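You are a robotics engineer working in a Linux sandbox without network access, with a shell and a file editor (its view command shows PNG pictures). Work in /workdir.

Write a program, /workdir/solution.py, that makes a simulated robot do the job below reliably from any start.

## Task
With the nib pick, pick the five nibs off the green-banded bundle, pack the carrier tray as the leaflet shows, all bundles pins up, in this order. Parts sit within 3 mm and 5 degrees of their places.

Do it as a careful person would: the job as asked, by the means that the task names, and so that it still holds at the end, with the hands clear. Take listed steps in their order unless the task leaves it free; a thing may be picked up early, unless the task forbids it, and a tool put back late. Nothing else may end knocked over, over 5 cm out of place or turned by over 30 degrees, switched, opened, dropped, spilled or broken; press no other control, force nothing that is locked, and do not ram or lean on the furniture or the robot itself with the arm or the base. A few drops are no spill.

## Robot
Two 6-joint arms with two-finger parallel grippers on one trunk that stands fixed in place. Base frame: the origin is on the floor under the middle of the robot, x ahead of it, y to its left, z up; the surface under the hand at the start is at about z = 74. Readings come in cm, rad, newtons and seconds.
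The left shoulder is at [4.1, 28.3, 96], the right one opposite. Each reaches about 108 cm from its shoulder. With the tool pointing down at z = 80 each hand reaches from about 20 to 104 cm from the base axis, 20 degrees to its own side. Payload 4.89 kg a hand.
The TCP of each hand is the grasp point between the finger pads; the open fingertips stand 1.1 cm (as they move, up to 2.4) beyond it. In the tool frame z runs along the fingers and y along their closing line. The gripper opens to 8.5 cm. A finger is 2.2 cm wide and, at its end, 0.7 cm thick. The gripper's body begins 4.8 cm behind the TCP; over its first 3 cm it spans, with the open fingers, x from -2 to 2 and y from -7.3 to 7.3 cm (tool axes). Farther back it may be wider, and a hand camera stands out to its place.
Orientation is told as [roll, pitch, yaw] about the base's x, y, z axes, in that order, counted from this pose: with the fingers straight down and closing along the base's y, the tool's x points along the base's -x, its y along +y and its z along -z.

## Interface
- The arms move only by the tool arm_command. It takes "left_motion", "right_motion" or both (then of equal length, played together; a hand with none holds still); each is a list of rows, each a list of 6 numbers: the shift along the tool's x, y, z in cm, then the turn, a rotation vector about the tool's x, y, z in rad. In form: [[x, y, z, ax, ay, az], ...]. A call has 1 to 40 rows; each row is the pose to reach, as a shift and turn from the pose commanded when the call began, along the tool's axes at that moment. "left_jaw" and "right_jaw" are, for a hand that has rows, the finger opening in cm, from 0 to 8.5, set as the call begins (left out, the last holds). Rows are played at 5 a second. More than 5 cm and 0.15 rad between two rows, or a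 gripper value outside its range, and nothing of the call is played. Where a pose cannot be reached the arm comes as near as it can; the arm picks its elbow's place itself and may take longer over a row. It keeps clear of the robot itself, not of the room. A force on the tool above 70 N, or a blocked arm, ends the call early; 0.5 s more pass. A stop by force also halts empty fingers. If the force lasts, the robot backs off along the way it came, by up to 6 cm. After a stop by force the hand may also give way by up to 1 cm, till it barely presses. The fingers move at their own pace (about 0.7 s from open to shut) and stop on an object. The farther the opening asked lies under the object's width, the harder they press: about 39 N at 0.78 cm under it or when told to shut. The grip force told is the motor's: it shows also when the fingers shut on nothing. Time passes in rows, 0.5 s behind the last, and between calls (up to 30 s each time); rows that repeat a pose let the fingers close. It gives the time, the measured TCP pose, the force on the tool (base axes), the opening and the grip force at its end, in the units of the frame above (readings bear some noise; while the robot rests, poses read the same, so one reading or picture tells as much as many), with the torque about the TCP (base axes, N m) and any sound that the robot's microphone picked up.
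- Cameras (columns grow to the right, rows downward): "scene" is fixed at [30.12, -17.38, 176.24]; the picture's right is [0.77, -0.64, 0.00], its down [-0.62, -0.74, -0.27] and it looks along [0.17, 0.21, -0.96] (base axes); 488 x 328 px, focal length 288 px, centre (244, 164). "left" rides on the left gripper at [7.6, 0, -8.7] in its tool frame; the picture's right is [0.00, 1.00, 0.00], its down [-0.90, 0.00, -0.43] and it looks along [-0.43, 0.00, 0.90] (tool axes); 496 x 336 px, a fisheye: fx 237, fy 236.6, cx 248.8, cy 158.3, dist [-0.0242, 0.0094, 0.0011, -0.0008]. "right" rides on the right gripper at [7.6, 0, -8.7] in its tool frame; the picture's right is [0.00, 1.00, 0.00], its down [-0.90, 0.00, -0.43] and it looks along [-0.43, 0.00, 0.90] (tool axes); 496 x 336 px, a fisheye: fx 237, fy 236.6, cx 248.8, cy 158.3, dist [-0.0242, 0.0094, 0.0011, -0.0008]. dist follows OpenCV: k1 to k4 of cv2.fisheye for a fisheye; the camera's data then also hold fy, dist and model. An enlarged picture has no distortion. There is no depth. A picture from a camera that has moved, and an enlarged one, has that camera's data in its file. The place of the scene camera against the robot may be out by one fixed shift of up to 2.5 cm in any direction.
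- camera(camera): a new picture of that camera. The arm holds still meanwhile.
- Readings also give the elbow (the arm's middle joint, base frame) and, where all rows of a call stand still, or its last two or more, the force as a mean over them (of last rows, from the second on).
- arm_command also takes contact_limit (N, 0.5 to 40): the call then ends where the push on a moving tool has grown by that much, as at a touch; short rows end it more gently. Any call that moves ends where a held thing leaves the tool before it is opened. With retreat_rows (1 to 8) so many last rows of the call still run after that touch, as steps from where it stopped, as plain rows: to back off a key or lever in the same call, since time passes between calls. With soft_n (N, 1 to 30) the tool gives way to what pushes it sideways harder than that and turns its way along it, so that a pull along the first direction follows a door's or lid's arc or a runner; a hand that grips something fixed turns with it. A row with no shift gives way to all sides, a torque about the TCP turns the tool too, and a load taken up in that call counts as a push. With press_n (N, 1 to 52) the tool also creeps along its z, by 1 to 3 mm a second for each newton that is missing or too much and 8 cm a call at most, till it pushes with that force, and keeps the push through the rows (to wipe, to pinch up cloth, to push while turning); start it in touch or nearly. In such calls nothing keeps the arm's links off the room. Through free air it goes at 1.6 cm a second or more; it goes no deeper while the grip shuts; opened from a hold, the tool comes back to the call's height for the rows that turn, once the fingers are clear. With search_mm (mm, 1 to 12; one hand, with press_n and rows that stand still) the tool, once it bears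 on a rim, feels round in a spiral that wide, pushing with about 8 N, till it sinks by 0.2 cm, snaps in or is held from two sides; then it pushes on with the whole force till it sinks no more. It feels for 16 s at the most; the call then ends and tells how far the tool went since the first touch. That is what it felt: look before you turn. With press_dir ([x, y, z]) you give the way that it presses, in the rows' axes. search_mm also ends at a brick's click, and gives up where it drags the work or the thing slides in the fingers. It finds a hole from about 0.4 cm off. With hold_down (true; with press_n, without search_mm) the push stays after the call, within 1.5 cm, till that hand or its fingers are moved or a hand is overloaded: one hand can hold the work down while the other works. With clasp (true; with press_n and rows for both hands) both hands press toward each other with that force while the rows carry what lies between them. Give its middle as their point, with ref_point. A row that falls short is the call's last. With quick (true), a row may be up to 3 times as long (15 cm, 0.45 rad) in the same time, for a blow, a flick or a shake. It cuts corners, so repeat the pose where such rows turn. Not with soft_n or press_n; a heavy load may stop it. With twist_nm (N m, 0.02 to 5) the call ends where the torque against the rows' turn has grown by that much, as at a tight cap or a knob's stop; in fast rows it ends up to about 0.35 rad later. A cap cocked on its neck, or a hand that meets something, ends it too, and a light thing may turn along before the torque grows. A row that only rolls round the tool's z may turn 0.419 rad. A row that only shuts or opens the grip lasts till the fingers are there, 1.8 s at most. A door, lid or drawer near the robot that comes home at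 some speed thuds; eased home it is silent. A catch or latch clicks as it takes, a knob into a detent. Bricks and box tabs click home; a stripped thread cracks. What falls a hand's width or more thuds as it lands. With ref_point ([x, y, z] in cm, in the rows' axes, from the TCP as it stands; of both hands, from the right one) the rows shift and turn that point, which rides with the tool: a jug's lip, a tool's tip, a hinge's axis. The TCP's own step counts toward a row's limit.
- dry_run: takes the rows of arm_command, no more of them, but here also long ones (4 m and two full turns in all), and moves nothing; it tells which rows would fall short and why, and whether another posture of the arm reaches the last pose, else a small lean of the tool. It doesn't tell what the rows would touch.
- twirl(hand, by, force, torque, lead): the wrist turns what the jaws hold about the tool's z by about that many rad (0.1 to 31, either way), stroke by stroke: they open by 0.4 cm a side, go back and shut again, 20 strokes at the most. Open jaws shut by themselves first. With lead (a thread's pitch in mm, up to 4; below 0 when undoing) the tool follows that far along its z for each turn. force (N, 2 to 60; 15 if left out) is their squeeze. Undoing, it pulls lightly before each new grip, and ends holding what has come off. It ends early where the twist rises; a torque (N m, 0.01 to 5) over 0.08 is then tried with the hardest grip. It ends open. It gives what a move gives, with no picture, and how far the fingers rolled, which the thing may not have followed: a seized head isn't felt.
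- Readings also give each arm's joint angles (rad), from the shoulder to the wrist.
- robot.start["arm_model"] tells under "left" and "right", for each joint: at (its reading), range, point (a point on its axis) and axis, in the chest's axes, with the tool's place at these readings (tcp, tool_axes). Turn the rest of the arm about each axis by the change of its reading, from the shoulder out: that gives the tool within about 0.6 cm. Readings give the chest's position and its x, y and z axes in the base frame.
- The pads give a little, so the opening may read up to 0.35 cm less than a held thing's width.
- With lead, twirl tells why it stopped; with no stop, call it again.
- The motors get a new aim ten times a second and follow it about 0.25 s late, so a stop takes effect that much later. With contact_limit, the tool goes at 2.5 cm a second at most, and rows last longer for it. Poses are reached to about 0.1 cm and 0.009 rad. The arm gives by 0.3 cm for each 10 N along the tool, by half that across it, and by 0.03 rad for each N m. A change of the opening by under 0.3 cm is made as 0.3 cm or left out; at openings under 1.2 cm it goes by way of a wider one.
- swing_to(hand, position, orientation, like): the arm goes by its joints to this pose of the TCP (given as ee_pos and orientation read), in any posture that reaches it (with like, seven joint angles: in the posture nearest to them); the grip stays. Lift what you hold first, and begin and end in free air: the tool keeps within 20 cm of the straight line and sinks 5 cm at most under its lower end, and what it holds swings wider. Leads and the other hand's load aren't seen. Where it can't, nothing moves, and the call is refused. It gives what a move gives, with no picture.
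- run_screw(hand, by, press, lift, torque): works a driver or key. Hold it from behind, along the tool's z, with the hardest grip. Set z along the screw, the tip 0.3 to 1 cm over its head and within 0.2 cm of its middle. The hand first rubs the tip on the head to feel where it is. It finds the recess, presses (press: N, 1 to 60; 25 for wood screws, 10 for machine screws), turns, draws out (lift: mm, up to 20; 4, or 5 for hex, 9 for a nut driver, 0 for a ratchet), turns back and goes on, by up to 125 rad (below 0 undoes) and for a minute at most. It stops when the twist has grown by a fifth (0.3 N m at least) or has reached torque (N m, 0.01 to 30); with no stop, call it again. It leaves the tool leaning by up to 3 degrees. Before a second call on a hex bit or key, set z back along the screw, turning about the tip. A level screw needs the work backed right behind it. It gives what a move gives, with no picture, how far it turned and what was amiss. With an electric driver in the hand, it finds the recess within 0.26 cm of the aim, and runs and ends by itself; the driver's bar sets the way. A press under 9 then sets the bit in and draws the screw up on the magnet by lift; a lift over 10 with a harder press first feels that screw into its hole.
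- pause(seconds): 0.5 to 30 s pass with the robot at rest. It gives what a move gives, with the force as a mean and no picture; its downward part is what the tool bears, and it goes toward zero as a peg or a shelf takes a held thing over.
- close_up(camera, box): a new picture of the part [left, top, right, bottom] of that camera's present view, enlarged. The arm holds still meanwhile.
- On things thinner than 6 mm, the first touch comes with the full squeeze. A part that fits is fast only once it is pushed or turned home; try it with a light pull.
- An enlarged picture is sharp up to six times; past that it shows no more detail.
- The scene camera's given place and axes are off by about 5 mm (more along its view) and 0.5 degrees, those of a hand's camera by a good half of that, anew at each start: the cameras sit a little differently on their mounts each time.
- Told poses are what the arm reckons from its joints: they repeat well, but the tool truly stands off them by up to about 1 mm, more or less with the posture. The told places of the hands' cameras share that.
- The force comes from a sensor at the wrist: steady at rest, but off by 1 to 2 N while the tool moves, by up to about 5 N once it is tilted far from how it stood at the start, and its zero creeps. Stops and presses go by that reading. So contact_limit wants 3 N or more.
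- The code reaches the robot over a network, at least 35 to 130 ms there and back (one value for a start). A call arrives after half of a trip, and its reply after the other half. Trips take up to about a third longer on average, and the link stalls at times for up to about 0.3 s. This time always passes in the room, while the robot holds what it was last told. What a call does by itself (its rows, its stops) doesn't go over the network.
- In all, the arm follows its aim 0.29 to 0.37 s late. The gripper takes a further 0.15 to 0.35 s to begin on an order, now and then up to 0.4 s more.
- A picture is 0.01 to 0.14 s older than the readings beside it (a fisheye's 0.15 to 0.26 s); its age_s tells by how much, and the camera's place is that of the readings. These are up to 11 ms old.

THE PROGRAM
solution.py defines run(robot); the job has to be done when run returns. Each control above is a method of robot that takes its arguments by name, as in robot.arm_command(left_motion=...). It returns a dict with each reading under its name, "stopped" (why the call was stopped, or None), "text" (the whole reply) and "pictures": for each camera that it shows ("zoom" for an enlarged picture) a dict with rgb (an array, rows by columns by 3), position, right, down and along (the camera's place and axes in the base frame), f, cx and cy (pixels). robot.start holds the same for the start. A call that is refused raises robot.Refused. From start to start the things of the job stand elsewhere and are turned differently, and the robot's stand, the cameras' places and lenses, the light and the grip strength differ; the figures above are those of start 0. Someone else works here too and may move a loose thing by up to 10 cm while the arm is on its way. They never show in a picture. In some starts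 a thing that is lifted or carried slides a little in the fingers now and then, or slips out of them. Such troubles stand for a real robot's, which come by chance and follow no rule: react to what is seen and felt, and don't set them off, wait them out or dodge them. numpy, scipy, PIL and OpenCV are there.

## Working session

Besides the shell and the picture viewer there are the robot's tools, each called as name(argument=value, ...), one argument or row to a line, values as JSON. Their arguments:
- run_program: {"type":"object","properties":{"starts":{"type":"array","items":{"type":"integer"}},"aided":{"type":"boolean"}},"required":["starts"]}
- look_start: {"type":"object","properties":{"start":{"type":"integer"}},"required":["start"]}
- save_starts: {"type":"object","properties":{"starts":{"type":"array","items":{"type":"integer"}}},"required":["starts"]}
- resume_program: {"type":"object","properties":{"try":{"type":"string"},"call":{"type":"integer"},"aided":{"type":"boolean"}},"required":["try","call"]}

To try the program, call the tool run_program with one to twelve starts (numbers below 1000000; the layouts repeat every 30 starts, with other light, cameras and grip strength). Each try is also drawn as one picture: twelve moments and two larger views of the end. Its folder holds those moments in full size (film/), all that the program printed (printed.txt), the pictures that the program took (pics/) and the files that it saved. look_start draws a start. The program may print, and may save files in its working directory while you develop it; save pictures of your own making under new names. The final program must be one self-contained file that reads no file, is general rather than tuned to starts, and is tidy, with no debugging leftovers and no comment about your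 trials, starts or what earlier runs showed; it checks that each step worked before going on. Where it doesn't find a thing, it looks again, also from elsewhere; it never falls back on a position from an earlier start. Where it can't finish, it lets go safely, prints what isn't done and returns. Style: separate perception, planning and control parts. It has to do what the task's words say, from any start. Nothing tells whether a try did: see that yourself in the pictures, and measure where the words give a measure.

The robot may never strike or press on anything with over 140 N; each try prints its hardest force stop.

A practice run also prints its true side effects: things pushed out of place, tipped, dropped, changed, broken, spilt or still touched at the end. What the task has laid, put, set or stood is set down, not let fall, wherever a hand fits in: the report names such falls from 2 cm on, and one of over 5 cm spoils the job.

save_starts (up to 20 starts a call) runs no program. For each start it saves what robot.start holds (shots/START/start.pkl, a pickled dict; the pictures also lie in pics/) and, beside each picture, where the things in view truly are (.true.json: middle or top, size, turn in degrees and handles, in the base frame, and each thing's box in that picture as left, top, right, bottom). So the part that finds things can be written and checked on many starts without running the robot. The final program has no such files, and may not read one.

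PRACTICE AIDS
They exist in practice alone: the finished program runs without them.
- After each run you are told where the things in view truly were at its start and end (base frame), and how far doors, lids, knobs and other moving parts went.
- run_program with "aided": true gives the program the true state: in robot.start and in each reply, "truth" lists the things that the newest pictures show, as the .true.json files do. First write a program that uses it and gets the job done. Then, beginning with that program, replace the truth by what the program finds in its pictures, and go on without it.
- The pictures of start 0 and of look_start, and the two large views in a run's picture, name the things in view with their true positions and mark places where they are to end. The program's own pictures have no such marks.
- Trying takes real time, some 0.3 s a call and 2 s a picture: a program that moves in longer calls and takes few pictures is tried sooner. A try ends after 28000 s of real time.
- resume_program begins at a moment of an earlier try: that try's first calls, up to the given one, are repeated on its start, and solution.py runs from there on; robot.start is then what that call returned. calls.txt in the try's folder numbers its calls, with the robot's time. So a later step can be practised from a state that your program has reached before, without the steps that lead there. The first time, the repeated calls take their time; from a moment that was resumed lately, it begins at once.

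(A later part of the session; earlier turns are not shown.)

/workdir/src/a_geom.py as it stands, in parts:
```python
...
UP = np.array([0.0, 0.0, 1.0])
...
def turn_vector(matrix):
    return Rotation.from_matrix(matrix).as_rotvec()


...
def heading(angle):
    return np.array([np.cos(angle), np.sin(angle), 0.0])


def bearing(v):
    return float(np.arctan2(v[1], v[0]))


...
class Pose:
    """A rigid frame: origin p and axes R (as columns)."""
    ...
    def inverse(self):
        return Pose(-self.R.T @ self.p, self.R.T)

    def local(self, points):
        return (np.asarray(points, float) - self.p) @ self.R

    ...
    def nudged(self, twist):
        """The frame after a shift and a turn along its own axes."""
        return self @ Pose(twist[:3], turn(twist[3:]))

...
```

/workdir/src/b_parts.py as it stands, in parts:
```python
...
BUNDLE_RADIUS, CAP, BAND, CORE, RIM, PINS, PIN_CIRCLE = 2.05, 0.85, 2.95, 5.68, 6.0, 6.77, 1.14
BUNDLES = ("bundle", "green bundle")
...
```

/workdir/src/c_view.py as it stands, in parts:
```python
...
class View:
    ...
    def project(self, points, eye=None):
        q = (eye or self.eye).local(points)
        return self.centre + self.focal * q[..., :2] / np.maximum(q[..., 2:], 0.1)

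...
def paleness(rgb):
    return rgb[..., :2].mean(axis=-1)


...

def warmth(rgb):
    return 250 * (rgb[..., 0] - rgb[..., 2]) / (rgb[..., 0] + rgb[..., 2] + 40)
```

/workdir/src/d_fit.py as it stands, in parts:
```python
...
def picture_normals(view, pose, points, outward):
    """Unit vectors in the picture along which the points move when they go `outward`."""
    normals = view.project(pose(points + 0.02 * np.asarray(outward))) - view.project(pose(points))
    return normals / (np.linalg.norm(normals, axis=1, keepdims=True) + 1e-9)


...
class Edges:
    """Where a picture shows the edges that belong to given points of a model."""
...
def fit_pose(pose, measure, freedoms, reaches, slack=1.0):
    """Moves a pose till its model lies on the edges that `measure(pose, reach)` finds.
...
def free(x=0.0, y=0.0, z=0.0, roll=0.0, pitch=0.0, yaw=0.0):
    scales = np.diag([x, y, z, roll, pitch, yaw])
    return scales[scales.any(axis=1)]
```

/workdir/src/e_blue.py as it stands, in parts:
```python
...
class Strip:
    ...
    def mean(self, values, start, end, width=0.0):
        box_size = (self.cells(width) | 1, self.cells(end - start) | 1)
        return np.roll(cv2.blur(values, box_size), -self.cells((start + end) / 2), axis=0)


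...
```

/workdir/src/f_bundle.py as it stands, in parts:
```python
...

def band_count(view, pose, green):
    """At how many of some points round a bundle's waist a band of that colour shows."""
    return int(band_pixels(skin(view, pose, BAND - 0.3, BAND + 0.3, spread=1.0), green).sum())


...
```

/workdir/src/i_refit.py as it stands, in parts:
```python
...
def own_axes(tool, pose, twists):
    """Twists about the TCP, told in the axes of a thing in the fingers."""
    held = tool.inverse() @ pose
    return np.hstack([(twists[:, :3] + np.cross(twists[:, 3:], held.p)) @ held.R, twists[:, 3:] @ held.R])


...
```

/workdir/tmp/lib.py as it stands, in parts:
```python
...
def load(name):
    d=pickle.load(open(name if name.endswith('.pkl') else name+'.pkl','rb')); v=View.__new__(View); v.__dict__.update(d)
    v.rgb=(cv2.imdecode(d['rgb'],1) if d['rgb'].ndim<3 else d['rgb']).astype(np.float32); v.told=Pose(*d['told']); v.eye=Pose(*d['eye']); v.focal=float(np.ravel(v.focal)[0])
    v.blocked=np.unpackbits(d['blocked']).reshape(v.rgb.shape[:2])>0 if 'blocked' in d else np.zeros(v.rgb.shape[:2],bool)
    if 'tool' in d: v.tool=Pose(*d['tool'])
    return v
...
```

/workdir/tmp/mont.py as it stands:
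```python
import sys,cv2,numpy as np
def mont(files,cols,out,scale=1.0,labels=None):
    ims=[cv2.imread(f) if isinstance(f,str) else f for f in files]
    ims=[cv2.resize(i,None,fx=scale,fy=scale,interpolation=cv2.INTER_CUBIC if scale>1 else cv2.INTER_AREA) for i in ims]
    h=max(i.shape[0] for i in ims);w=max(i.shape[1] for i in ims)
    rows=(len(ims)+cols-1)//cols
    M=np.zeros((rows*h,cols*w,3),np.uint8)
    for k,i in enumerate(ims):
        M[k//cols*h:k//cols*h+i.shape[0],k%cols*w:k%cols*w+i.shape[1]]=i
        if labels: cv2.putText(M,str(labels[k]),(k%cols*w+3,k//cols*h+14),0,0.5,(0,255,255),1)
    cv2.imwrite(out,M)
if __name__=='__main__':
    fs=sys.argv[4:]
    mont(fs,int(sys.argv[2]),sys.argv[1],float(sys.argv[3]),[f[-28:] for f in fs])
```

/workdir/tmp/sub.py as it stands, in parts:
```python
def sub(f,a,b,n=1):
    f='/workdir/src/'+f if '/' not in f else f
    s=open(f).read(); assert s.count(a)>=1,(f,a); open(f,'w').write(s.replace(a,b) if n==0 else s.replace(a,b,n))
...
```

View /workdir/tmp/a.png

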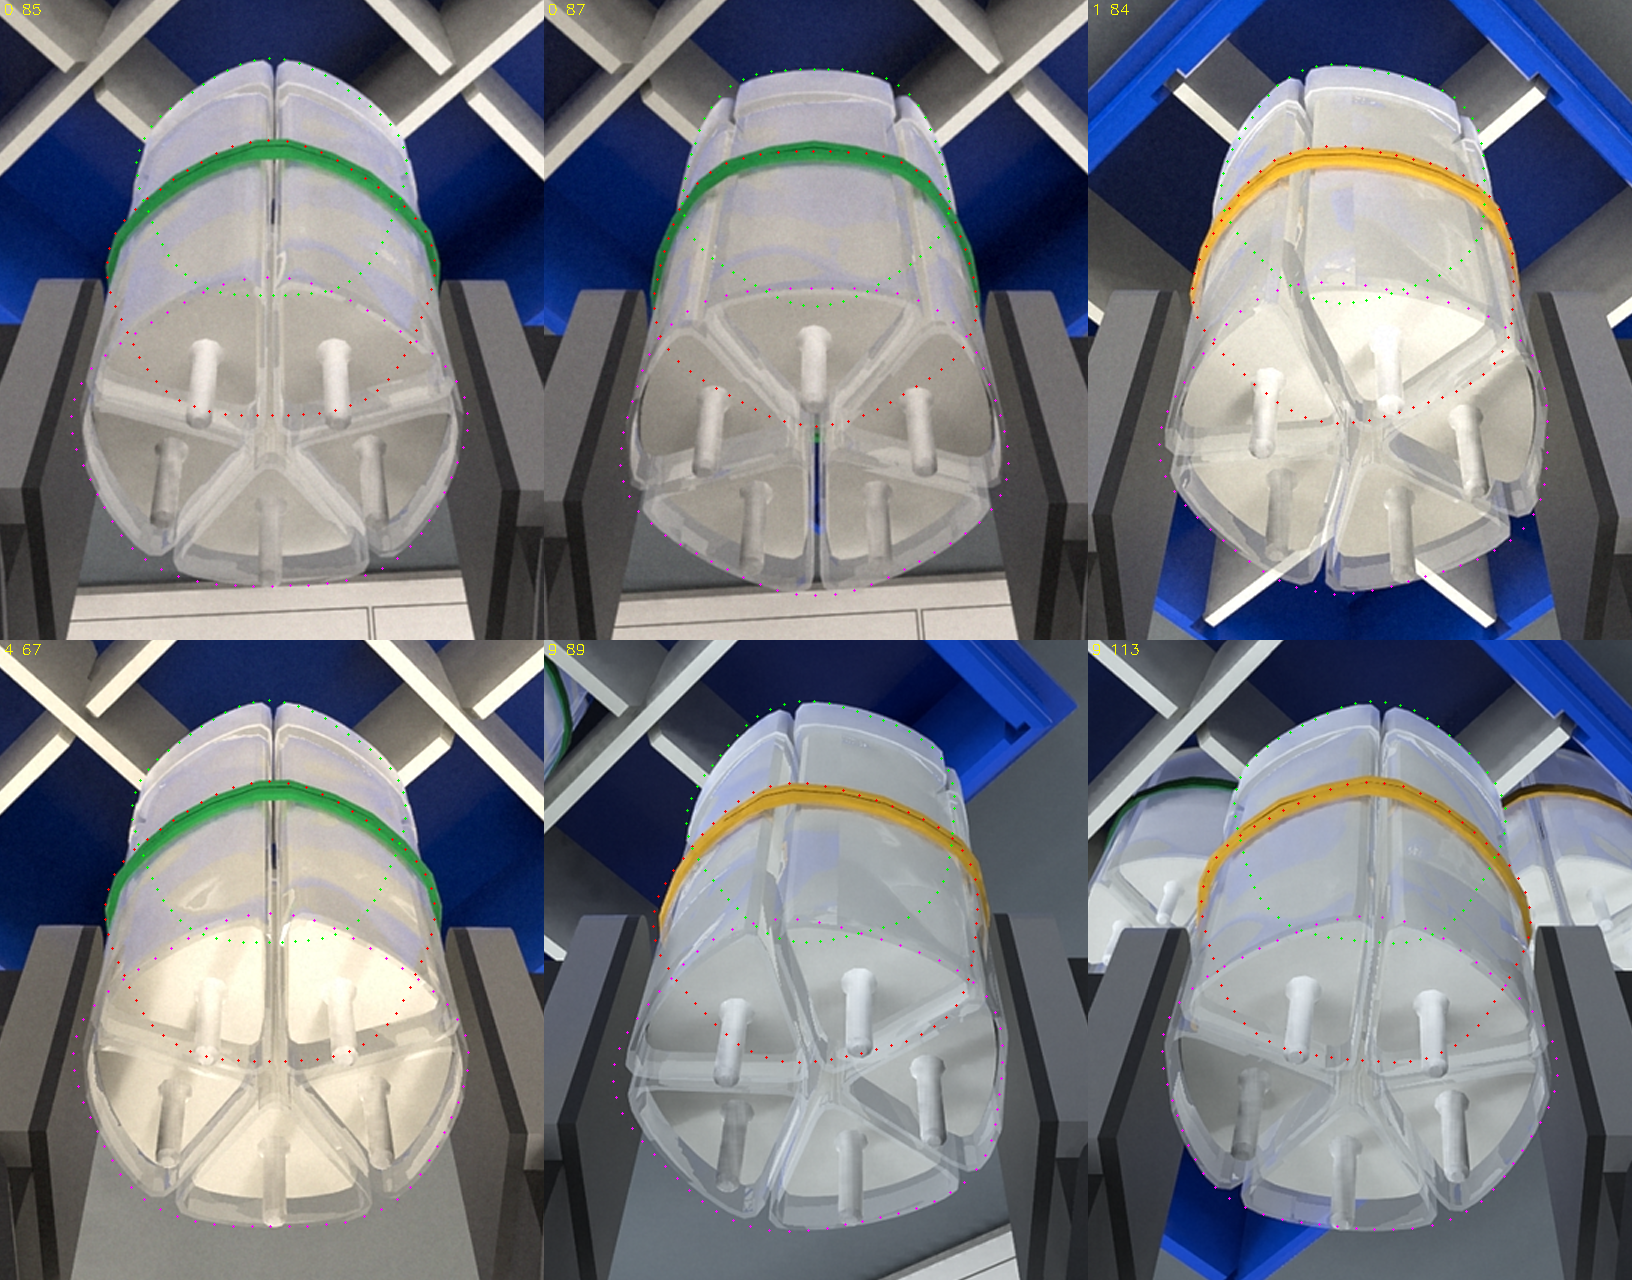

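```bash
cd /workdir && cat tmp/sub.py | head -30 && python3 - <<'E'
import sys; sys.path.insert(0,'tmp')
from sub import *
sub('c_view.py','''def warmth(rgb):''','''def vividness(rgb):
    return rgb[..., :2].max(axis=-1) - rgb[..., 2]


def warmth(rgb):''')
sub('f_bundle.py','''def band_count(view, pose, green):''','''def girth(view, pose, radius, z, spread):
    """Points round the five-lobed side of a bundle where it faces the camera, with their normals in the picture."""
    angles = bearing(pose.local(view.eye.p)) + np.arange(-spread, spread, 0.04)
    outward = np.array([heading(a) for a in angles])
    points = outward * (radius - 0.055 * np.cos(5 * angles))[:, None] + UP * z
    along = np.gradient(view.project(pose(points)), axis=0)
    normals = along[:, ::-1] * [1, -1] / np.linalg.norm(along, axis=1, keepdims=True)
    return points, normals * np.sign(np.sum(normals * picture_normals(view, pose, points, outward)))


def fit_hanging(view, pose, freedoms):
    """Fits a bundle that hangs in the fingers by its band and by the edge of its caps."""
    scale = view.scale(pose.p)
    band = lambda p, reach: Edges(view, p, *girth(view, p, BAND_R, BAND, 1.45), vividness(view.rgb), reach, 4, share=1.0, ridge=0.07 * scale)
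    caps = lambda p, reach: Edges(view, p, *girth(view, p, CAP_R, 0.0, 1.25), paleness(view.rgb), reach, 8, share=0.7)
    pose, _ = fit_pose(pose, lambda p, reach: [band(p, reach)], freedoms * 0.05, [scale * r for r in (1.3, 0.5)], 2.0)
    return fit_pose(pose, lambda p, reach: [band(p, reach), caps(p, reach)], freedoms, [scale * r for r in (0.6, 0.3, 0.15, 0.12)], 2.0)


def band_count(view, pose, green):''')
E
cat > tmp/t10.py <<'E'
from lib import *
import lib,glob,re
lib.BAND_R,lib.CAP_R=float(sys.argv[1]),float(sys.argv[2])
def cases():
    for s in (0,1,4,9):
        prev=None
        for f in sorted(glob.glob(f'runs/014_start{s}/v*.pkl')):
            d=pickle.load(open(f,'rb')); k=[t[0] for t in d['things'] if t[5]]
            first=d['held'] is not None and prev is None; prev=d['held']
            if first and k and k[0] in BUNDLES and abs(d['held'][1][2,2])>.99: yield f
rng=np.random.default_rng(0); R=[];S=[]
for f in cases():
    v=load(f); held=Pose(*v.held); tool=v.tool; pose=tool@held
    def fit(p):
        return fit_hanging(v,p,own_axes(tool,p,free(x=0.2,y=0.05,z=0.3,pitch=0.04)))
    p,sh=fit(pose); h=tool.inverse()@p
    r=np.r_[h.p-held.p,np.degrees(turn_vector(h.R@held.R.T)[1]),sh]; R.append(r)
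    out=[]
    for k in range(4):
        tw=np.array([rng.uniform(-.5,.5),0,rng.uniform(-1,1),0,rng.uniform(-.2,.2),0])
        q,s2=fit(tool.nudged(tw)@held); g=tool.inverse()@q; out.append((round(np.linalg.norm(g.p-h.p),2),round(s2,2)))
    print(f[8:],r,[(float(a),float(b)) for a,b in out])
R=np.array(R); print(R.mean(0),R.std(0))
E
python3 tmp/t10.py 2.04 2.0
```

```text
def sub(f,a,b,n=1):
    f='/workdir/src/'+f if '/' not in f else f
    s=open(f).read(); assert s.count(a)>=1,(f,a); open(f,'w').write(s.replace(a,b) if n==0 else s.replace(a,b,n))
def between(f,a,b,new):
    f='/workdir/src/'+f if '/' not in f else f
    s=open(f).read(); i=s.index(a); j=s.index(b,i+1) if b else len(s); open(f,'w').write(s[:i]+new+s[j:])
_start0/v085.pkl [ 0.155  0.045 -0.259  1.881  0.915] [(0.01, 0.92), (0.01, 0.91), (0.01, 0.91), (0.02, 0.91)]
_start0/v087.pkl [ 0.076  0.004 -0.248  0.009  0.919] [(0.03, 0.93), (0.02, 0.92), (0.01, 0.92), (0.01, 0.92)]
_start0/v089.pkl [ 0.155  0.047 -0.259  2.125  0.9  ] [(0.02, 0.91), (0.01, 0.9), (0.0, 0.9), (0.0, 0.9)]
_start0/v091.pkl [-0.021  0.06  -0.01   0.659  0.947] [(0.0, 0.95), (0.01, 0.95), (0.0, 0.95), (0.01, 0.95)]
_start1/v079.pkl [ 0.117 -0.034 -0.191  2.463  0.94 ] [(0.0, 0.93), (0.01, 0.93), (0.01, 0.95), (0.0, 0.94)]
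_start1/v084.pkl [ 0.205 -0.03  -0.464  1.981  0.91 ] [(0.0, 0.91), (0.01, 0.91), (0.02, 0.91), (0.0, 0.91)]
_start1/v087.pkl [ 0.023 -0.053 -0.039  0.457  0.933] [(0.0, 0.93), (0.0, 0.93), (0.0, 0.93), (0.0, 0.93)]
_start1/v093.pkl [ 0.086 -0.034 -0.135  2.499  0.955] [(0.0, 0.95), (0.01, 0.95), (0.01, 0.95), (3.28, 0.19)]
_start1/v099.pkl [ 0.134 -0.029 -0.148  2.533  0.97 ] [(0.01, 0.97), (0.0, 0.97), (0.01, 0.97), (0.01, 0.97)]
_start1/v105.pkl [ 0.072 -0.04  -0.119  2.31   0.932] [(0.01, 0.93), (0.02, 0.92), (0.01, 0.93), (0.02, 0.92)]
_start1/v110.pkl [ 0.1   -0.044 -0.249  0.304  0.949] [(0.01, 0.95), (0.0, 0.95), (0.01, 0.95), (0.0, 0.95)]
_start1/v115.pkl [ 0.038  0.002 -0.132  1.226  0.923] [(0.0, 0.92), (0.0, 0.92), (0.0, 0.93), (0.0, 0.91)]
_start1/v121.pkl [ 0.085  0.004 -0.154  2.068  0.917] [(0.01, 0.89), (0.02, 0.91), (0.0, 0.92), (0.02, 0.91)]
_start4/v067.pkl [ 0.166  0.056 -0.275  2.253  0.924] [(0.02, 0.93), (0.0, 0.92), (0.01, 0.92), (0.02, 0.93)]
_start4/v072.pkl [ 0.217  0.072 -0.471  2.     0.924] [(0.0, 0.92), (0.0, 0.93), (0.0, 0.92), (2.05, 0.72)]
_start4/v078.pkl [ 0.113  0.039 -0.269  0.33   0.897] [(0.0, 0.9), (0.0, 0.89), (0.0, 0.89), (0.0, 0.9)]
_start4/v082.pkl [ 0.166  0.017 -0.366  1.239  0.881] [(0.03, 0.91), (0.02, 0.91), (0.0, 0.88), (0.01, 0.88)]
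_start4/v086.pkl [ 0.17   0.029 -0.432  1.229  0.925] [(0.02, 0.92), (0.0, 0.93), (0.01, 0.93), (0.02, 0.92)]
_start4/v092.pkl [ 0.201  0.054 -0.391  2.122  0.938] [(0.02, 0.93), (0.01, 0.88), (0.03, 0.94), (0.0, 0.91)]
_start4/v095.pkl [ 0.07   0.089 -0.152  0.832  0.82 ] [(0.0, 0.83), (0.0, 0.83), (0.0, 0.81), (0.0, 0.83)]
_start9/v076.pkl [ 0.099  0.03  -0.235  1.784  0.9  ] [(0.02, 0.89), (0.01, 0.89), (0.04, 0.89), (0.01, 0.89)]
_start9/v084.pkl [ 0.109  0.016 -0.257 -0.017  0.94 ] [(0.01, 0.94), (0.01, 0.93), (0.0, 0.94), (0.02, 0.92)]
_start9/v089.pkl [ 0.167  0.084 -0.33   2.12   0.891] [(0.01, 0.89), (0.0, 0.87), (0.0, 0.86), (3.39, 0.74)]
_start9/v095.pkl [ 0.12   0.028 -0.214  1.869  0.932] [(0.01, 0.95), (0.01, 0.95), (0.0, 0.95), (0.0, 0.95)]
_start9/v102.pkl [ 0.096  0.006 -0.227  0.138  0.925] [(0.01, 0.93), (0.01, 0.93), (0.01, 0.92), (0.01, 0.93)]
_start9/v105.pkl [ 0.113  0.022 -0.219  1.83   0.939] [(0.0, 0.93), (0.0, 0.94), (0.0, 0.94), (0.01, 0.93)]
_start9/v113.pkl [ 0.005 -0.045  0.044  0.672  0.94 ] [(0.02, 0.95), (0.01, 0.91), (0.01, 0.91), (0.02, 0.9)]
[ 0.112  0.015 -0.23   1.441  0.922] [0.059 0.041 0.126 0.836 0.028]
```

```bash
cd /workdir && cat > tmp/t11.py <<'E'
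from lib import *
import lib,glob,re
lib.BAND_R,lib.CAP_R=2.04,2.0
def cases():
    for s in (0,1,4,9):
        prev=None
        for f in sorted(glob.glob(f'runs/014_start{s}/v*.pkl')):
            d=pickle.load(open(f,'rb')); k=[t[0] for t in d['things'] if t[5]]
            first=d['held'] is not None and prev is None; prev=d['held']
            if first and k and k[0] in BUNDLES and abs(d['held'][1][2,2])>.99: yield f
E={'band':[],'cap':[]}
for f in cases():
    v=load(f); held=Pose(*v.held); p=v.tool@held; scale=v.scale(p.p)
    p,_=fit_hanging(v,p,free(x=0.2,y=0.2)[[0,1]]*0+own_axes(v.tool,p,free(x=1e-5,y=0.05)))
    E['band'].append((p,Edges(v, p, *girth(v, p, 2.04, BAND, 1.45), vividness(v.rgb), .15*scale, 4, share=1.0, ridge=0.07 * scale)))
    E['cap'].append((p,Edges(v, p, *girth(v, p, 2.0, 0.0, 1.25), paleness(v.rgb), .15*scale, 8, share=0.7)))
for k in E:
    def res(x):
        out=[]
        for p,e in E[k]:
            a=np.arctan2(e.points[:,1],e.points[:,0]); r=x[0]-x[1]*np.cos(5*a)-x[3]*np.cos(10*a)
            P=np.column_stack([r*np.cos(a),r*np.sin(a),np.full(len(a),x[2])])
            out.append(np.sum((e.view.project(p(P))-e.pixels)*e.normals,axis=1))
        return np.concatenate(out)
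    r=least_squares(res,[2,.05,BAND*(k=='band'),0],loss='cauchy',f_scale=2); print(k,r.x,np.median(np.abs(r.fun)))
E
python3 tmp/t11.py
```

```text
band [ 2.041  0.048  3.069 -0.007] 1.0830009207561475
cap [2.04  0.034 0.098 0.005] 0.6224620541198179
```

```bash
cd /workdir && python3 - <<'E'
import sys; sys.path.insert(0,'tmp')
from sub import *
sub('f_bundle.py','def girth(view, pose, radius, z, spread):','def girth(view, pose, z, spread):')
sub('f_bundle.py','(radius - 0.055 * np.cos(5 * angles))','(2.04 - 0.04 * np.cos(5 * angles))')
sub('f_bundle.py','girth(view, p, BAND_R, BAND, 1.45)','girth(view, p, BAND + 0.12, 1.45)')
sub('f_bundle.py','girth(view, p, CAP_R, 0.0, 1.25)','girth(view, p, 0.1, 1.25)')
E
python3 tmp/t10.py 2.04 2.0 | cut -c1-120 | tail -28
```

```text
_start0/v085.pkl [ 0.128  0.045 -0.269  0.616  0.938] [(0.0, 0.93), (0.01, 0.94), (0.01, 0.95), (0.03, 0.95)]
_start0/v087.pkl [-0.01   0.003 -0.067 -0.917  0.934] [(0.03, 0.93), (0.02, 0.93), (0.01, 0.93), (0.01, 0.93)]
_start0/v089.pkl [ 0.132  0.048 -0.282  0.78   0.931] [(0.02, 0.95), (0.0, 0.93), (0.0, 0.93), (0.0, 0.93)]
_start0/v091.pkl [-0.046  0.061 -0.026 -0.614  0.947] [(0.0, 0.95), (0.01, 0.95), (0.0, 0.95), (0.01, 0.95)]
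_start1/v079.pkl [ 0.081 -0.033 -0.176  1.17   0.97 ] [(0.01, 0.96), (0.01, 0.95), (0.01, 0.97), (0.0, 0.97)]
_start1/v084.pkl [ 0.12  -0.023 -0.286  1.073  0.925] [(0.01, 0.93), (0.02, 0.93), (0.02, 0.92), (0.0, 0.93)]
_start1/v087.pkl [-0.02  -0.054  0.011 -0.635  0.948] [(0.0, 0.94), (0.0, 0.95), (0.0, 0.95), (0.0, 0.95)]
_start1/v093.pkl [ 0.055 -0.034 -0.133  1.181  0.97 ] [(0.0, 0.97), (0.02, 0.97), (0.01, 0.97), (21.46, 0.08)]
_start1/v099.pkl [ 0.101 -0.029 -0.142  1.227  0.985] [(0.01, 0.98), (0.0, 0.98), (0.0, 0.99), (0.02, 0.99)]
_start1/v105.pkl [ 0.048 -0.038 -0.135  1.026  0.932] [(0.01, 0.93), (0.02, 0.94), (0.02, 0.92), (0.02, 0.94)]
_start1/v110.pkl [ 0.022 -0.045 -0.082 -0.653  0.956] [(0.01, 0.96), (0.0, 0.96), (0.0, 0.96), (0.0, 0.96)]
_start1/v115.pkl [ 0.005 -0.    -0.128 -0.011  0.953] [(0.0, 0.95), (0.0, 0.95), (0.01, 0.95), (0.01, 0.95)]
_start1/v121.pkl [ 0.056  0.004 -0.166  0.782  0.947] [(0.04, 0.92), (0.01, 0.95), (0.01, 0.95), (0.01, 0.95)]
_start4/v067.pkl [ 0.151  0.057 -0.32   0.899  0.954] [(0.03, 0.95), (0.0, 0.95), (0.0, 0.95), (0.02, 0.95)]
_start4/v072.pkl [ 0.136  0.076 -0.3    1.075  0.939] [(0.0, 0.93), (0.0, 0.94), (0.0, 0.92), (2.28, 0.74)]
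_start4/v078.pkl [ 0.036  0.039 -0.109 -0.546  0.963] [(0.0, 0.96), (0.0, 0.96), (0.0, 0.96), (0.0, 0.96)]
_start4/v082.pkl [ 0.08   0.015 -0.182  0.406  0.904] [(0.03, 0.9), (0.02, 0.9), (0.0, 0.9), (0.01, 0.91)]
_start4/v086.pkl [ 0.082  0.025 -0.249  0.255  0.925] [(0.02, 0.93), (0.0, 0.93), (0.01, 0.93), (0.02, 0.93)]
_start4/v092.pkl [ 0.153  0.057 -0.331  0.95   0.946] [(0.01, 0.95), (0.01, 0.92), (0.01, 0.95), (0.0, 0.94)]
_start4/v095.pkl [ 0.031  0.09  -0.109 -0.194  0.94 ] [(0.0, 0.95), (0.0, 0.95), (0.0, 0.92), (0.0, 0.95)]
_start9/v076.pkl [ 0.085  0.035 -0.281  0.498  0.908] [(0.02, 0.91), (0.01, 0.91), (0.05, 0.89), (0.01, 0.91)]
_start9/v084.pkl [ 0.03   0.014 -0.097 -0.935  0.94 ] [(0.01, 0.94), (0.03, 0.92), (0.0, 0.94), (0.02, 0.93)]
_start9/v089.pkl [ 0.117  0.087 -0.263  0.955  0.907] [(0.0, 0.91), (0.0, 0.86), (0.01, 0.87), (3.06, 0.72)]
_start9/v095.pkl [ 0.103  0.032 -0.256  0.571  0.954] [(0.01, 0.96), (0.0, 0.96), (0.01, 0.96), (0.01, 0.96)]
_start9/v102.pkl [ 0.008  0.004 -0.043 -0.781  0.933] [(0.01, 0.94), (0.01, 0.93), (0.01, 0.92), (0.01, 0.94)]
_start9/v105.pkl [ 0.096  0.027 -0.26   0.512  0.954] [(0.01, 0.95), (0.01, 0.97), (0.0, 0.96), (0.01, 0.97)]
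_start9/v113.pkl [-0.023 -0.045  0.032 -0.571  0.947] [(0.0, 0.95), (0.02, 0.9), (0.01, 0.9), (0.02, 0.89)]
[ 0.065  0.015 -0.172  0.301  0.943] [0.056 0.042 0.104 0.737 0.019]
```

```bash
cd /workdir && cat src/e_blue.py src/g_divider.py src/h_pick.py
```

```text
# ------------------------------------------------- perception: tray and bins

class TopMap:
    """Pictures projected onto a level plane."""

    def __init__(self, views, z, centre, half, step):
        self.z, self.step = z, step
        self.corner = np.asarray(centre[:2]) - half
        counts = (2 * np.broadcast_to(half, 2) / step).astype(int)
        self.points = self.point(np.moveaxis(np.indices(counts), 0, -1))
        self.rgb = np.zeros((*counts, 3), np.float32)
        steepness = np.zeros(counts)
        for view in views:
            pixels = view.project(self.points)
            sight = view.eye.p - self.points
            steep = sight[..., 2] / np.linalg.norm(sight, axis=-1) * view.shows(pixels)
            better = steep > steepness
            self.rgb[better], steepness[better] = view.sample(pixels)[better], steep[better]
        self.seen = steepness > 0

    def point(self, cell):
        flat = self.corner + np.asarray(cell) * self.step
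        return np.concatenate([flat, np.full_like(flat[..., :1], self.z)], axis=-1)

    def stencil(self, radius, yaw):
        """Coordinates of a square patch of cells, along and across a direction."""
        count = int(radius / self.step)
        x, y = (np.indices((2 * count + 1,) * 2) - count) * self.step
        return x * np.cos(yaw) + y * np.sin(yaw), y * np.cos(yaw) - x * np.sin(yaw)

    def mean_under(self, values, stencil, least_seen=0.5):
        """For each cell, the mean of the seen values under a stencil centred there; NaN if too little is seen."""
        kernel = (stencil / stencil.sum()).astype(np.float32)
        total, seen = (cv2.filter2D(np.float32(v), -1, kernel, borderType=cv2.BORDER_CONSTANT)
                       for v in (values * self.seen, self.seen))
        return np.where(seen > least_seen, total / np.maximum(seen, 1e-3), np.nan)

    def best_places(self, scores, yaws, least, spacing, count):
        """The best-scoring places, as level poses with their scores, from one score map per yaw."""
        scores = np.nan_to_num(np.array(scores), nan=-9.0)
        best, places = scores.max(axis=0), []
        while len(places) < count and best.max() > least:
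            cell = np.unravel_index(best.argmax(), best.shape)
            yaw = yaws[scores[:, cell[0], cell[1]].argmax()]
            places.append((Pose(self.points[cell], about_z(yaw)), float(best[cell])))
            best[np.linalg.norm(self.points - self.points[cell], axis=-1) < spacing] = -9.0
        return places


class Strip:
    """A top map turned so that its columns run along a direction, for quick means along lines."""

    def __init__(self, top, yaw):
        self.size, self.step = top.seen.shape[::-1], top.step
        self.spin = cv2.getRotationMatrix2D(tuple((np.array(self.size) - 1) / 2), -np.degrees(yaw), 1.0)

    def take(self, values):
        return cv2.warpAffine(np.float32(values), self.spin, self.size, borderMode=cv2.BORDER_REPLICATE)

    def give(self, values):
        return cv2.warpAffine(values, self.spin, self.size, flags=cv2.INTER_LINEAR | cv2.WARP_INVERSE_MAP, borderValue=-9)

    def cells(self, length):
        return int(round(length / self.step))

    def aside(self, values, offset):
        return np.roll(values, -self.cells(offset), axis=1)

    def mean(self, values, start, end, width=0.0):
        box_size = (self.cells(width) | 1, self.cells(end - start) | 1)
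        return np.roll(cv2.blur(values, box_size), -self.cells((start + end) / 2), axis=0)


def blue_frames(top, half, period, count):
    """Places where a blue rectangular rim of the given half sizes has no blue round it."""
    blue = blueness(top.rgb) > 0.25
    yaws, scores = np.arange(0, period, np.radians(6)), []
    for yaw in yaws:
        along, across = top.stencil(np.hypot(*half) + 4, yaw)
        beyond = np.maximum(np.abs(along) - half[0], np.abs(across) - half[1])
        scores.append(top.mean_under(blue, (beyond > -1.5) & (beyond < -0.2))
                      - top.mean_under(blue, (beyond > 0.5) & (beyond < 2.2), 0.4))
    return top.best_places(scores, yaws, 0.4, 6.0, count)


def bins_and_tray(views, centre, half):
    """Rough poses of the bins, and of the tray or None."""
    bins = [pose for pose, score in blue_frames(TopMap(views, TABLE + BIN_RIM, centre, half, 0.4), BIN_HALF, np.pi, 2) if score > 0.7]
    trays = [pose for pose, score in blue_frames(TopMap(views, TABLE + TRAY_LEDGE, centre, half, 0.4), (8.1, 8.1), np.pi / 2, 8)
             if score > 0.55 and all(apart(pose.p, other.p) > 15 for other in bins)]
    for pose in bins + trays:
        pose.p[2] = TABLE
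    return bins, trays[0] if trays else None


def pale_shares(views, centre, half, front):
    """A top map, and in what share of the views each place behind `front` is clearly paler than the table."""
    pale, seen = 0, 0
    for view in views:
        top = TopMap([view], TABLE + 0.5, centre, half, 0.3)
        grey, neutral = greyness(top.rgb), top.seen & (blueness(top.rgb) < 0.2) & (top.points[..., 0] > front)
        pale, seen = pale + (neutral & (grey > 1.38 * np.percentile(grey[neutral], 35))), seen + top.seen
    return TopMap(views, TABLE + 0.5, centre, half, 0.3), pale / np.maximum(seen, 1)


def backdrop_foot(top, pale):
    """Where wide pale things, such as the leaflet, begin behind the work: arrays of y and of x."""
    patch = np.ones((int(7 / top.step) | 1, int(27 / top.step) | 1), np.uint8)
    wide = pale & (cv2.dilate(np.uint8(top.mean_under(pale, patch) > 0.72), patch) > 0)
    foot = np.where(wide, top.points[..., 0], 500.0).min(axis=0)
    return top.points[0, :, 1], ndimage.minimum_filter1d(ndimage.median_filter(foot, 21), 11)


def pale_spots(top, pale):
    """Pale patches, each as a level pose with its half length and width."""
    labels, count = ndimage.label(ndimage.binary_dilation(pale, iterations=2))
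    spots = []
    for label in range(1, count + 1):
        cells = np.argwhere(pale & (labels == label)).astype(np.float32)
        if len(cells) * top.step ** 2 > 2.5:
            middle, size, angle = cv2.minAreaRect(cells)
            spots.append((Pose(top.point(middle) - UP * 0.5, about_z(np.radians(angle))), np.array(size) * top.step / 2))
    return spots


def blue_edges(view, pose, parts, reach, hidden=None):
    return Edges(view, pose, *outline(view, pose, parts), blue_excess(view.rgb), reach, 14, hidden)


def fit_blue(view, pose, parts, freedoms, doubt, hidden=None):
    """Fits the outline of a blue thing that is known within `doubt` cm."""
    widest = doubt * view.scale(pose.p)
    reaches = [r for r in (40, 24, 14, 8) if r < 1.5 * widest] + [5, 3]
    return fit_pose(pose, lambda p, reach: [blue_edges(view, p, parts, reach, hidden)], freedoms, reaches)


def calibrate(views, tray, correction):
    """How a hand camera truly sits, and the tray's pose, from several views of the tray."""
    loose = free(x=1, y=1, z=1, yaw=0.1)
    spread = np.array([0.4, 0.4, 0.5, 0.008, 0.008, 0.008])
    for reach in (6, 3):
        edges = []
        for view in views:
            view.eye = view.told.nudged(correction)
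            own, _ = fit_blue(view, tray, TRAY_PARTS, free(1, 1, 1, 0.02, 0.02, 0.1), 1.2 if reach > 3 else 0.3)
            edges.append(blue_edges(view, own, TRAY_PARTS, 3))
        def misses(x):
            pose = tray.nudged(x[6:] @ loose)
            return np.concatenate([e.misses(pose, e.view.told.nudged(x[:6] * spread)) for e in edges] + [x[:6]])
        result = least_squares(misses, np.r_[correction / spread, np.zeros(4)], loss="soft_l1", f_scale=0.5)
        correction, tray = result.x[:6] * spread, tray.nudged(result.x[6:] @ loose)
    errors = [np.median(np.abs(e.misses(tray, e.view.told.nudged(correction)))) / e.view.scale(tray.p)
              if len(e.points) > 30 else np.inf for e in edges]
    return correction, tray, np.array(errors)


# ------------------------------------------------------ perception: dividers

# A divider's frame is in its middle, with x along it and z toward the mouths of its slots.

def crest_scores(top, level, yaw):
    """Per cell, how much it looks like the middle of a divider's upper edge: thin, even, pale, and of that length."""
    strip = Strip(top, yaw)
    level = strip.take(level)
    one, other = (level - strip.aside(level, side * 0.4) for side in (-1, 1))
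    proud = np.clip(np.maximum(one, other), 0, 0.3)
    thin = np.minimum(np.minimum(np.abs(one), np.abs(other)), 0.1) * (proud > 0.04)
    sections = [strip.mean(level, x - 0.5, x + 0.5) for x in (-6.6, -5.2, -3.8, -1.2, 0, 1.2, 3.8, 5.2, 6.6)]
    ends = [sections[0] - strip.mean(level, -8.5, -7.9), sections[-1] - strip.mean(level, 7.9, 8.5),
            strip.mean(proud, -7.1, -6.1), strip.mean(proud, 6.1, 7.1)]
    uneven = np.mean(np.abs(np.diff(sections, axis=0)), axis=0)
    return strip.give(strip.mean(thin, -7.2, 7.2) + np.minimum(np.min(ends, axis=0), 0.25) / 2 - uneven)


def crest_of(divider):
    """The frame in the middle of a standing divider's upper edge, z up."""
    return divider @ Pose(R=np.eye(3) if upright(divider) else HALF_TURN) @ Pose(UP * DIVIDER_HEIGHT / 2)


def crest_sides(view, crest, reach):
    along = np.arange(-7.1, 7.2, 0.2)
    points = np.array([[x, side * DIVIDER_THICK / 2, 0] for side in (-1, 1) for x in along if abs(abs(x) - SLOT) > 0.5])
    normals = picture_normals(view, crest, points, np.sign(points) * [0, 1, 0])
    return Edges(view, crest, points, normals, greyness(view.rgb), reach, 3, share=1.0, either=True)


def crest_ends(view, crest, reach):
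    """The edges at both ends: the top of the chamfer, or its foot where that shows."""
    eye, points = crest.local(view.eye.p), []
    for side in (-1, 1):
        foot = abs(eye[1]) < 1.0 and DIVIDER_HALF - side * eye[0] < 0.35 * eye[2]
        points += [[side * (DIVIDER_HALF - 0.2 * (not foot)), y, -0.4 * foot] for y in np.linspace(-0.04, 0.04, 8)]
    points = np.array(points)
    normals = picture_normals(view, crest, points, np.sign(points) * [1, 0, 0])
    return Edges(view, crest, points, normals, greyness(view.rgb), reach, 6, share=0.45)


def fit_crest(view, crest, freedoms):
    """Fits a divider's upper edge, given by a frame in the middle of that edge."""
    scale = view.scale(crest.p)
    measure = lambda p, reach: [crest_sides(view, p, max(2.0, 0.13 * scale)), crest_ends(view, p, reach)]
    return fit_pose(crest, measure, freedoms, [max(2.0, r * scale) for r in (0.8, 0.5, 0.3, 0.2)], max(1.0, scale / 20))


def notch_depth(view, crest):
    """How clearly the upper edge is broken where the slots would open."""
    depths = []
    for slot in (-SLOT, SLOT):
        along = np.arange(-0.9, 0.91, 0.06)
        pixels = view.project(crest(np.outer(slot + along, [1, 0, 0])))
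        if view.shows(pixels).all():
            level = np.log(view.sample(pixels, greyness(view.rgb)) + 10)
            outer = np.abs(along) > 0.58
            depths.append(np.abs(level - np.polyval(np.polyfit(along[outer], level[outer], 1), along))[~outer].max())
    return depths


def standing_dividers(view, centre, half, yaws=np.radians(np.arange(0, 180, 1.5))):
    """Dividers that stand on edge, on the table or in the rack."""
    top = TopMap([view], TABLE + RACK_FLOOR / 2 + DIVIDER_HEIGHT, centre, half + 9.0, 0.1)
    level = np.log(greyness(top.rgb) + 10)
    dividers = []
    for crest, _ in top.best_places([crest_scores(top, level, yaw) for yaw in yaws], yaws, 0.125, 0.6, 14):
        close = view.eye.p[2] < crest.p[2] + 22
        crest, share = fit_crest(view, crest, free(x=0.3, y=0.3, z=0.3 * close, yaw=0.03))
        depths = notch_depth(view, crest)
        twin = any(np.all(np.abs(other.local(crest.p)[:2]) < (12, 1.6)) for other in dividers)
        if share > 0.65 and depths and not twin:
            way_up = np.eye(3) if np.mean(depths) > 0.12 else HALF_TURN
            dividers.append(crest @ Pose(-UP * DIVIDER_HEIGHT / 2, way_up))
    return dividers


def flat_dividers(view, centre, half):
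    """Dividers that lie flat on the table."""
    top = TopMap([view], TABLE + DIVIDER_THICK, centre, half + 9.0, 0.1)
    level = np.log(greyness(top.rgb) + 10)
    yaws, scores = np.radians(np.arange(0, 360, 2.0)), []
    for yaw in yaws:
        strip = Strip(top, yaw)
        turned = strip.take(level)
        patch = lambda x, length, y, width: strip.aside(strip.mean(turned, x - length / 2, x + length / 2, width), y)
        face = np.min([patch(x, 3.0, y, 1.2) for x in (-5.2, 0, 5.2) for y in (-1, 1)], axis=0)
        dark = [patch(x, 0.2, 1.0, 1.2) for x in (-SLOT, SLOT)] + [patch(x, 0.4, 0, 3.0) for x in (-8.0, 8.0)]
        bridges = np.minimum(*(patch(x, 0.2, -0.9, 1.2) for x in (-SLOT, SLOT)))
        sides = sum(patch(0, 12, y * 1.7, 0.2) - patch(0, 12, y * 2.1, 0.2) for y in (-1, 1))
        scores.append(strip.give(np.minimum(np.minimum(face, bridges) - np.max(dark, axis=0), sides / 2)))
    dividers = []
    for pose, _ in top.best_places(scores, yaws, 0.15, 3.0, 4):
        face = [box(DIVIDER_HALF, DIVIDER_HEIGHT / 2, 0, 0)]
        measure = lambda p, reach: [Edges(view, p, *outline(view, p, face), greyness(view.rgb), reach, 8, share=1.0)]
        pose, share = fit_pose(pose, measure, free(x=0.3, y=0.3, yaw=0.03), [5, 3], 1.5)
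        if share > 0.6:
            dividers.append(pose @ Pose(-UP * DIVIDER_THICK / 2, turn([-np.pi / 2, 0, 0])))
    return dividers


# ------------------------------------------------- perception: pick and hood

def pick_edges(view, pose, reach):
    tape = outline(view, pose, [PICK_TAPE], 2.0)
    points, normals = outline(view, pose, [PICK_CONE], 2.0)
    bare = points[:, 0] > 4.6
    return [Edges(view, pose, *tape, warmth(view.rgb), reach, 5, share=1.0),
            Edges(view, pose, points[bare], normals[bare], greyness(view.rgb), reach, 4, share=1.0)]


def fit_pick(view, pose, freedoms, doubt=0.6):
    scale = view.scale(pose.p)
    return fit_pose(pose, lambda p, reach: pick_edges(view, p, reach), freedoms,
                    [max(2.0, r * scale) for r in (doubt, 0.3, 0.2, 0.1)], max(1.0, scale / 20))


def picks(view, centre, half):
    """The nib pick, as a frame in its middle with x toward the needle: a warm shaft between a black and a white end."""
    top = TopMap([view], TABLE + 1.4, centre, half + 8.0, 0.1)
    warm, level = warmth(top.rgb), np.log(greyness(top.rgb) + 10)
    yaws, scores = np.radians(np.arange(0, 360, 3.0)), []
    for yaw in yaws:
        strip = Strip(top, yaw)
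        tint, grey = strip.take(np.clip(warm, -15, 45)), strip.take(level)
        shaft = [strip.mean(tint, x - 1.3, x + 1.3, 0.5) for x in (-3.1, -0.3, 2.5)]
        proud = np.min([part - np.maximum(strip.aside(part, -1.1), strip.aside(part, 1.1)) for part in shaft], axis=0)
        ends = strip.mean(grey, 4.4, 5.1, 0.3) - strip.mean(grey, -6.15, -5.6, 0.3)
        scores.append(strip.give(np.minimum(proud / 20, ends) + 0.2 * ends))
    found = []
    for pose, _ in top.best_places(scores, yaws, 0.6, 6.0, 2):
        close = view.eye.p[2] < pose.p[2] + 30
        height = fit_pick(view, pose, free(x=0.4, y=0.4, z=1.0, yaw=0.05))[0].p[2] - TABLE if close else PICK_REST
        pose.p = view.at_height(view.project(pose.p), TABLE + (PICK_REST if height > 1.1 else PICK_RADIUS))
        pose, share = fit_pick(view, pose, free(x=0.4, y=0.4, yaw=0.05))
        if share > 0.55:
            found.append(pose)
    return found


def hood_edges(view, pose, reach, hidden=None):
    """The edges of the clear hood's roof: it is a little brighter than what shows beside it."""
    along = np.arange(-7.6, 7.7, 0.25)
    points = np.vstack([np.column_stack([along * 0 + HOOD_HALF, along, along * 0 + HOOD_ROOF]) @ about_z(k * np.pi / 2).T
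                        for k in range(4)])
    outward = np.repeat([heading(k * np.pi / 2) for k in range(4)], len(along), axis=0)
    return Edges(view, pose, points, picture_normals(view, pose, points, outward), view.rgb.mean(axis=-1), reach, 2.5, hidden, share=1.0)


def knobs(view, centre, half, base=TABLE):
    """Places of small round blue patches with no blue near them."""
    top = TopMap([view], base + KNOB_TOP - 0.6, centre, half + 4.5, 0.2)
    blue, radius = blueness(top.rgb) > 0.25, np.hypot(*top.stencil(4.5, 0.0))
    score = top.mean_under(blue, radius < 1.0) - 2 * top.mean_under(blue, (radius > 2.4) & (radius < 4.4))
    return [pose.shifted(UP * (base - top.z)) for pose, _ in top.best_places([score], [0.0], 0.7, 5.0, 3)]


def hoods(view, centre, half):
    """The dust hood, as a frame under its middle: a blue knob in the middle of a faint square."""
    found = []
    for pose in knobs(view, centre, half):
        pose, share = fit_blue(view, pose, KNOB_PARTS, free(x=0.5, y=0.5), 0.7)
        if share > 0.35:
            pose, share = fit_hood(view, pose @ Pose(R=about_z(hood_yaw(view, pose))), free(x=0.3, y=0.3, yaw=0.03))
            if share > 0.5:
                found.append(pose)
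    return found


def hood_yaw(view, pose):
    grey, yaws, scores = view.rgb.mean(axis=-1), np.radians(np.arange(0, 90, 1.0)), []
    inner, outer = (np.array([[HOOD_HALF + step, y, HOOD_ROOF] for y in np.arange(-7.5, 7.6, 0.5)]) for step in (-0.3, 0.3))
    for yaw in np.r_[yaws, yaws + np.pi / 2, yaws + np.pi, yaws - np.pi / 2]:
        a, b = (view.project((pose @ Pose(R=about_z(yaw)))(line)) for line in (inner, outer))
        scores.append(np.mean(np.clip(view.sample(a, grey) - view.sample(b, grey), -5, 8) * view.shows(a) * view.shows(b)))
    return yaws[np.reshape(scores, (4, -1)).sum(axis=0).argmax()]


def fit_hood(view, pose, freedoms, hidden=None):
    scale = view.scale(pose.p)
    return fit_pose(pose, lambda p, reach: [hood_edges(view, p, reach, hidden)], freedoms,
                    [max(2.0, r * scale) for r in (0.45, 0.3, 0.15)], max(1.0, scale / 14))


def trays(view, centre, half):
    top = TopMap([view], TABLE + TRAY_LEDGE, centre, half + 14.0, 0.3)
    found = []
    for pose, score in blue_frames(top, (8.1, 8.1), np.pi / 2, 4):
        pose, share = fit_blue(view, pose.shifted(-UP * TRAY_LEDGE), TRAY_PARTS, free(x=1, y=1, yaw=0.1), 1.2)
        if score > 0.55 and share > 0.55:
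            found.append(pose)
    return found
```

```bash
cd /workdir && sed -i 's/(2.04 - 0.04 \* np.cos(5 \* angles))/(2.065 - 0.03 * np.cos(5 * angles))/; s/girth(view, p, BAND + 0.12, 1.45)/girth(view, p, BAND + 0.16, 1.45)/; s/girth(view, p, 0.1, 1.25)/girth(view, p, 0.16, 1.25)/' src/f_bundle.py && python3 tmp/t10.py 2.04 2.0 | cut -c1-120 | tail -1; sed -i 's/(2.065 - 0.03 \* np.cos(5 \* angles))/(2.065 - 0.055 * np.cos(5 * angles))/' src/f_bundle.py && python3 tmp/t10.py 2.04 2.0 | cut -c1-120 | tail -1
```

```text
[-0.005  0.015  0.013  0.616  0.947] [0.061 0.043 0.125 0.713 0.021]
[-0.027  0.014  0.099  0.807  0.923] [0.056 0.041 0.111 0.827 0.025]
```

```bash
cd /workdir && sed -i 's/(2.065 - 0.055 \* np.cos(5 \* angles))/(2.06 - 0.04 * np.cos(5 * angles))/' src/f_bundle.py && sed -n 236,244p runs/014_start0/calls.txt | cut -c1-260; cat tmp/exp_head.py | head -30; head -20 tmp/e3.py
```

```text
236 417.1 s arm_command
237 417.2 s close_up
238 417.4 s close_up
239 418.9 s arm_command
240 421.0 s arm_command
241 422.8 s arm_command
242 426.7 s arm_command
243 429.1 s arm_command
244 432.7 s arm_command

DEBUG=True
import pickle
np.set_printoptions(precision=3,suppress=True,linewidth=170)
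CAL0={'left':np.array([.1386,-.1768,-.2161,.0057,-.0104,-.0022]),'right':np.array([.0398,-.0779,-.5435,-.0007,-.0057,-.0026])}
def keep(v,name):
    d=dict(v.__dict__); d['rgb']=v.rgb.astype(np.uint8); d['told']=(v.told.p,v.told.R); d['eye']=(v.eye.p,v.eye.R); d['tool']=(v.tool.p,v.tool.R); d['blocked']=np.packbits(v.blocked)
    pickle.dump(d,open(name+'.pkl','wb')); return v
def hands0(robot):
    H=[Hand(robot,h) for h in HANDS]
    for h in H: h.correction=CAL0[h.name]
    return H
def run(robot):
    L,R=hands0(robot)
    v=R.zoom(np.array([50,0,90.]),6)
    tipw=v.on_plane([242,389.6],R.pose([4.316,0.043,6.093]),R.pose.R@unit([1,0,-1])); tip=R.pose.local(tipw); print(tip)
    N=np.array([49.981,-0.167,88.915]); n=np.array([0,-.966,.259]); e=np.array([1.,0,0]); u=np.cross(n,e); B=np.column_stack([e,u,n])
    A=R.aim.R; f0=np.array([-1.15,1.35,.4])
    def go(p,rest=3): 
        R.play(R.line(Pose(p-A@tip,A),0.5)+[Pose(p-A@tip,A)]*rest,touching=True)
        f=(np.array(R.reply['left_force'])-f0)@B
        print((p-N)@B,(R.pose(tip)-N)@B, f,[l for l in R.reply['text'].split('\n') if not l.startswith(('left_','right_','chest','t:','right j'))])
        return f
    go(N-e*.33+n*.5)
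    for d in np.arange(0,-.5,-.05): 
        if go(N-e*.33+n*d)[2]<-1.0: break
    keep(R.zoom(N,3),'s1')
    for i,s in enumerate((-.25,-.15,-.05,.05,.15,.25,.35)):
        go(N+e*s+n*d); keep(R.zoom(N,3),f't{i}')
    go(N+e*s+n*.5); go(N+n*2+[0,0,-1]);  keep(R.zoom(np.array([50,0,90.]),6),'u')
```

```bash
cd /workdir && cp solution.py tmp/solution_014.py && cat > solution.py <<'E'
import numpy as np
np.set_printoptions(precision=2,suppress=True,linewidth=170)
def run(robot):
    at=np.zeros(3); last={}
    def go(p,n=3,steps=1):
        nonlocal at
        d=np.array(p,float)-at; at=np.array(p,float)
        r=robot.arm_command(left_motion=[list(d*(i+1)/steps)+[0,0,0] for i in range(steps)]+[list(d)+[0,0,0]]*(n-1))
        return np.array(r['left_force']),np.array(r['left_torque']),np.array(r['left_ee_pos'])
    ex=np.array([np.cos(np.radians(40.3)),np.sin(np.radians(40.3)),0]); B=np.array([ex,np.cross([0,0,1],ex),[0,0,1]])
    for dx,dy in [(0,0),(.1,0),(-.1,0),(0,.1),(0,-.1),(.2,0),(-.2,0),(0,.2),(0,-.2),(.1,.1),(-.1,-.1),(0,0)]:
        go([dx,dy,1.2],steps=2); f0,t0,p0=go([dx,dy,1.3]); out=[]
        for z in np.arange(1.5,2.85,.1):
            f,t,p=go([dx,dy,z]); out.append(round(float(f[2]-f0[2]),1))
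            if f[2]-f0[2]>4: break
        print(dx,dy,'height',round(5.6-z,2),'f',B@(f-f0),'tq',B@(t-t0),'p0',B@p0,out)
        go([dx,dy,1.2],steps=3)
E
echo ok
```

```text
ok
```

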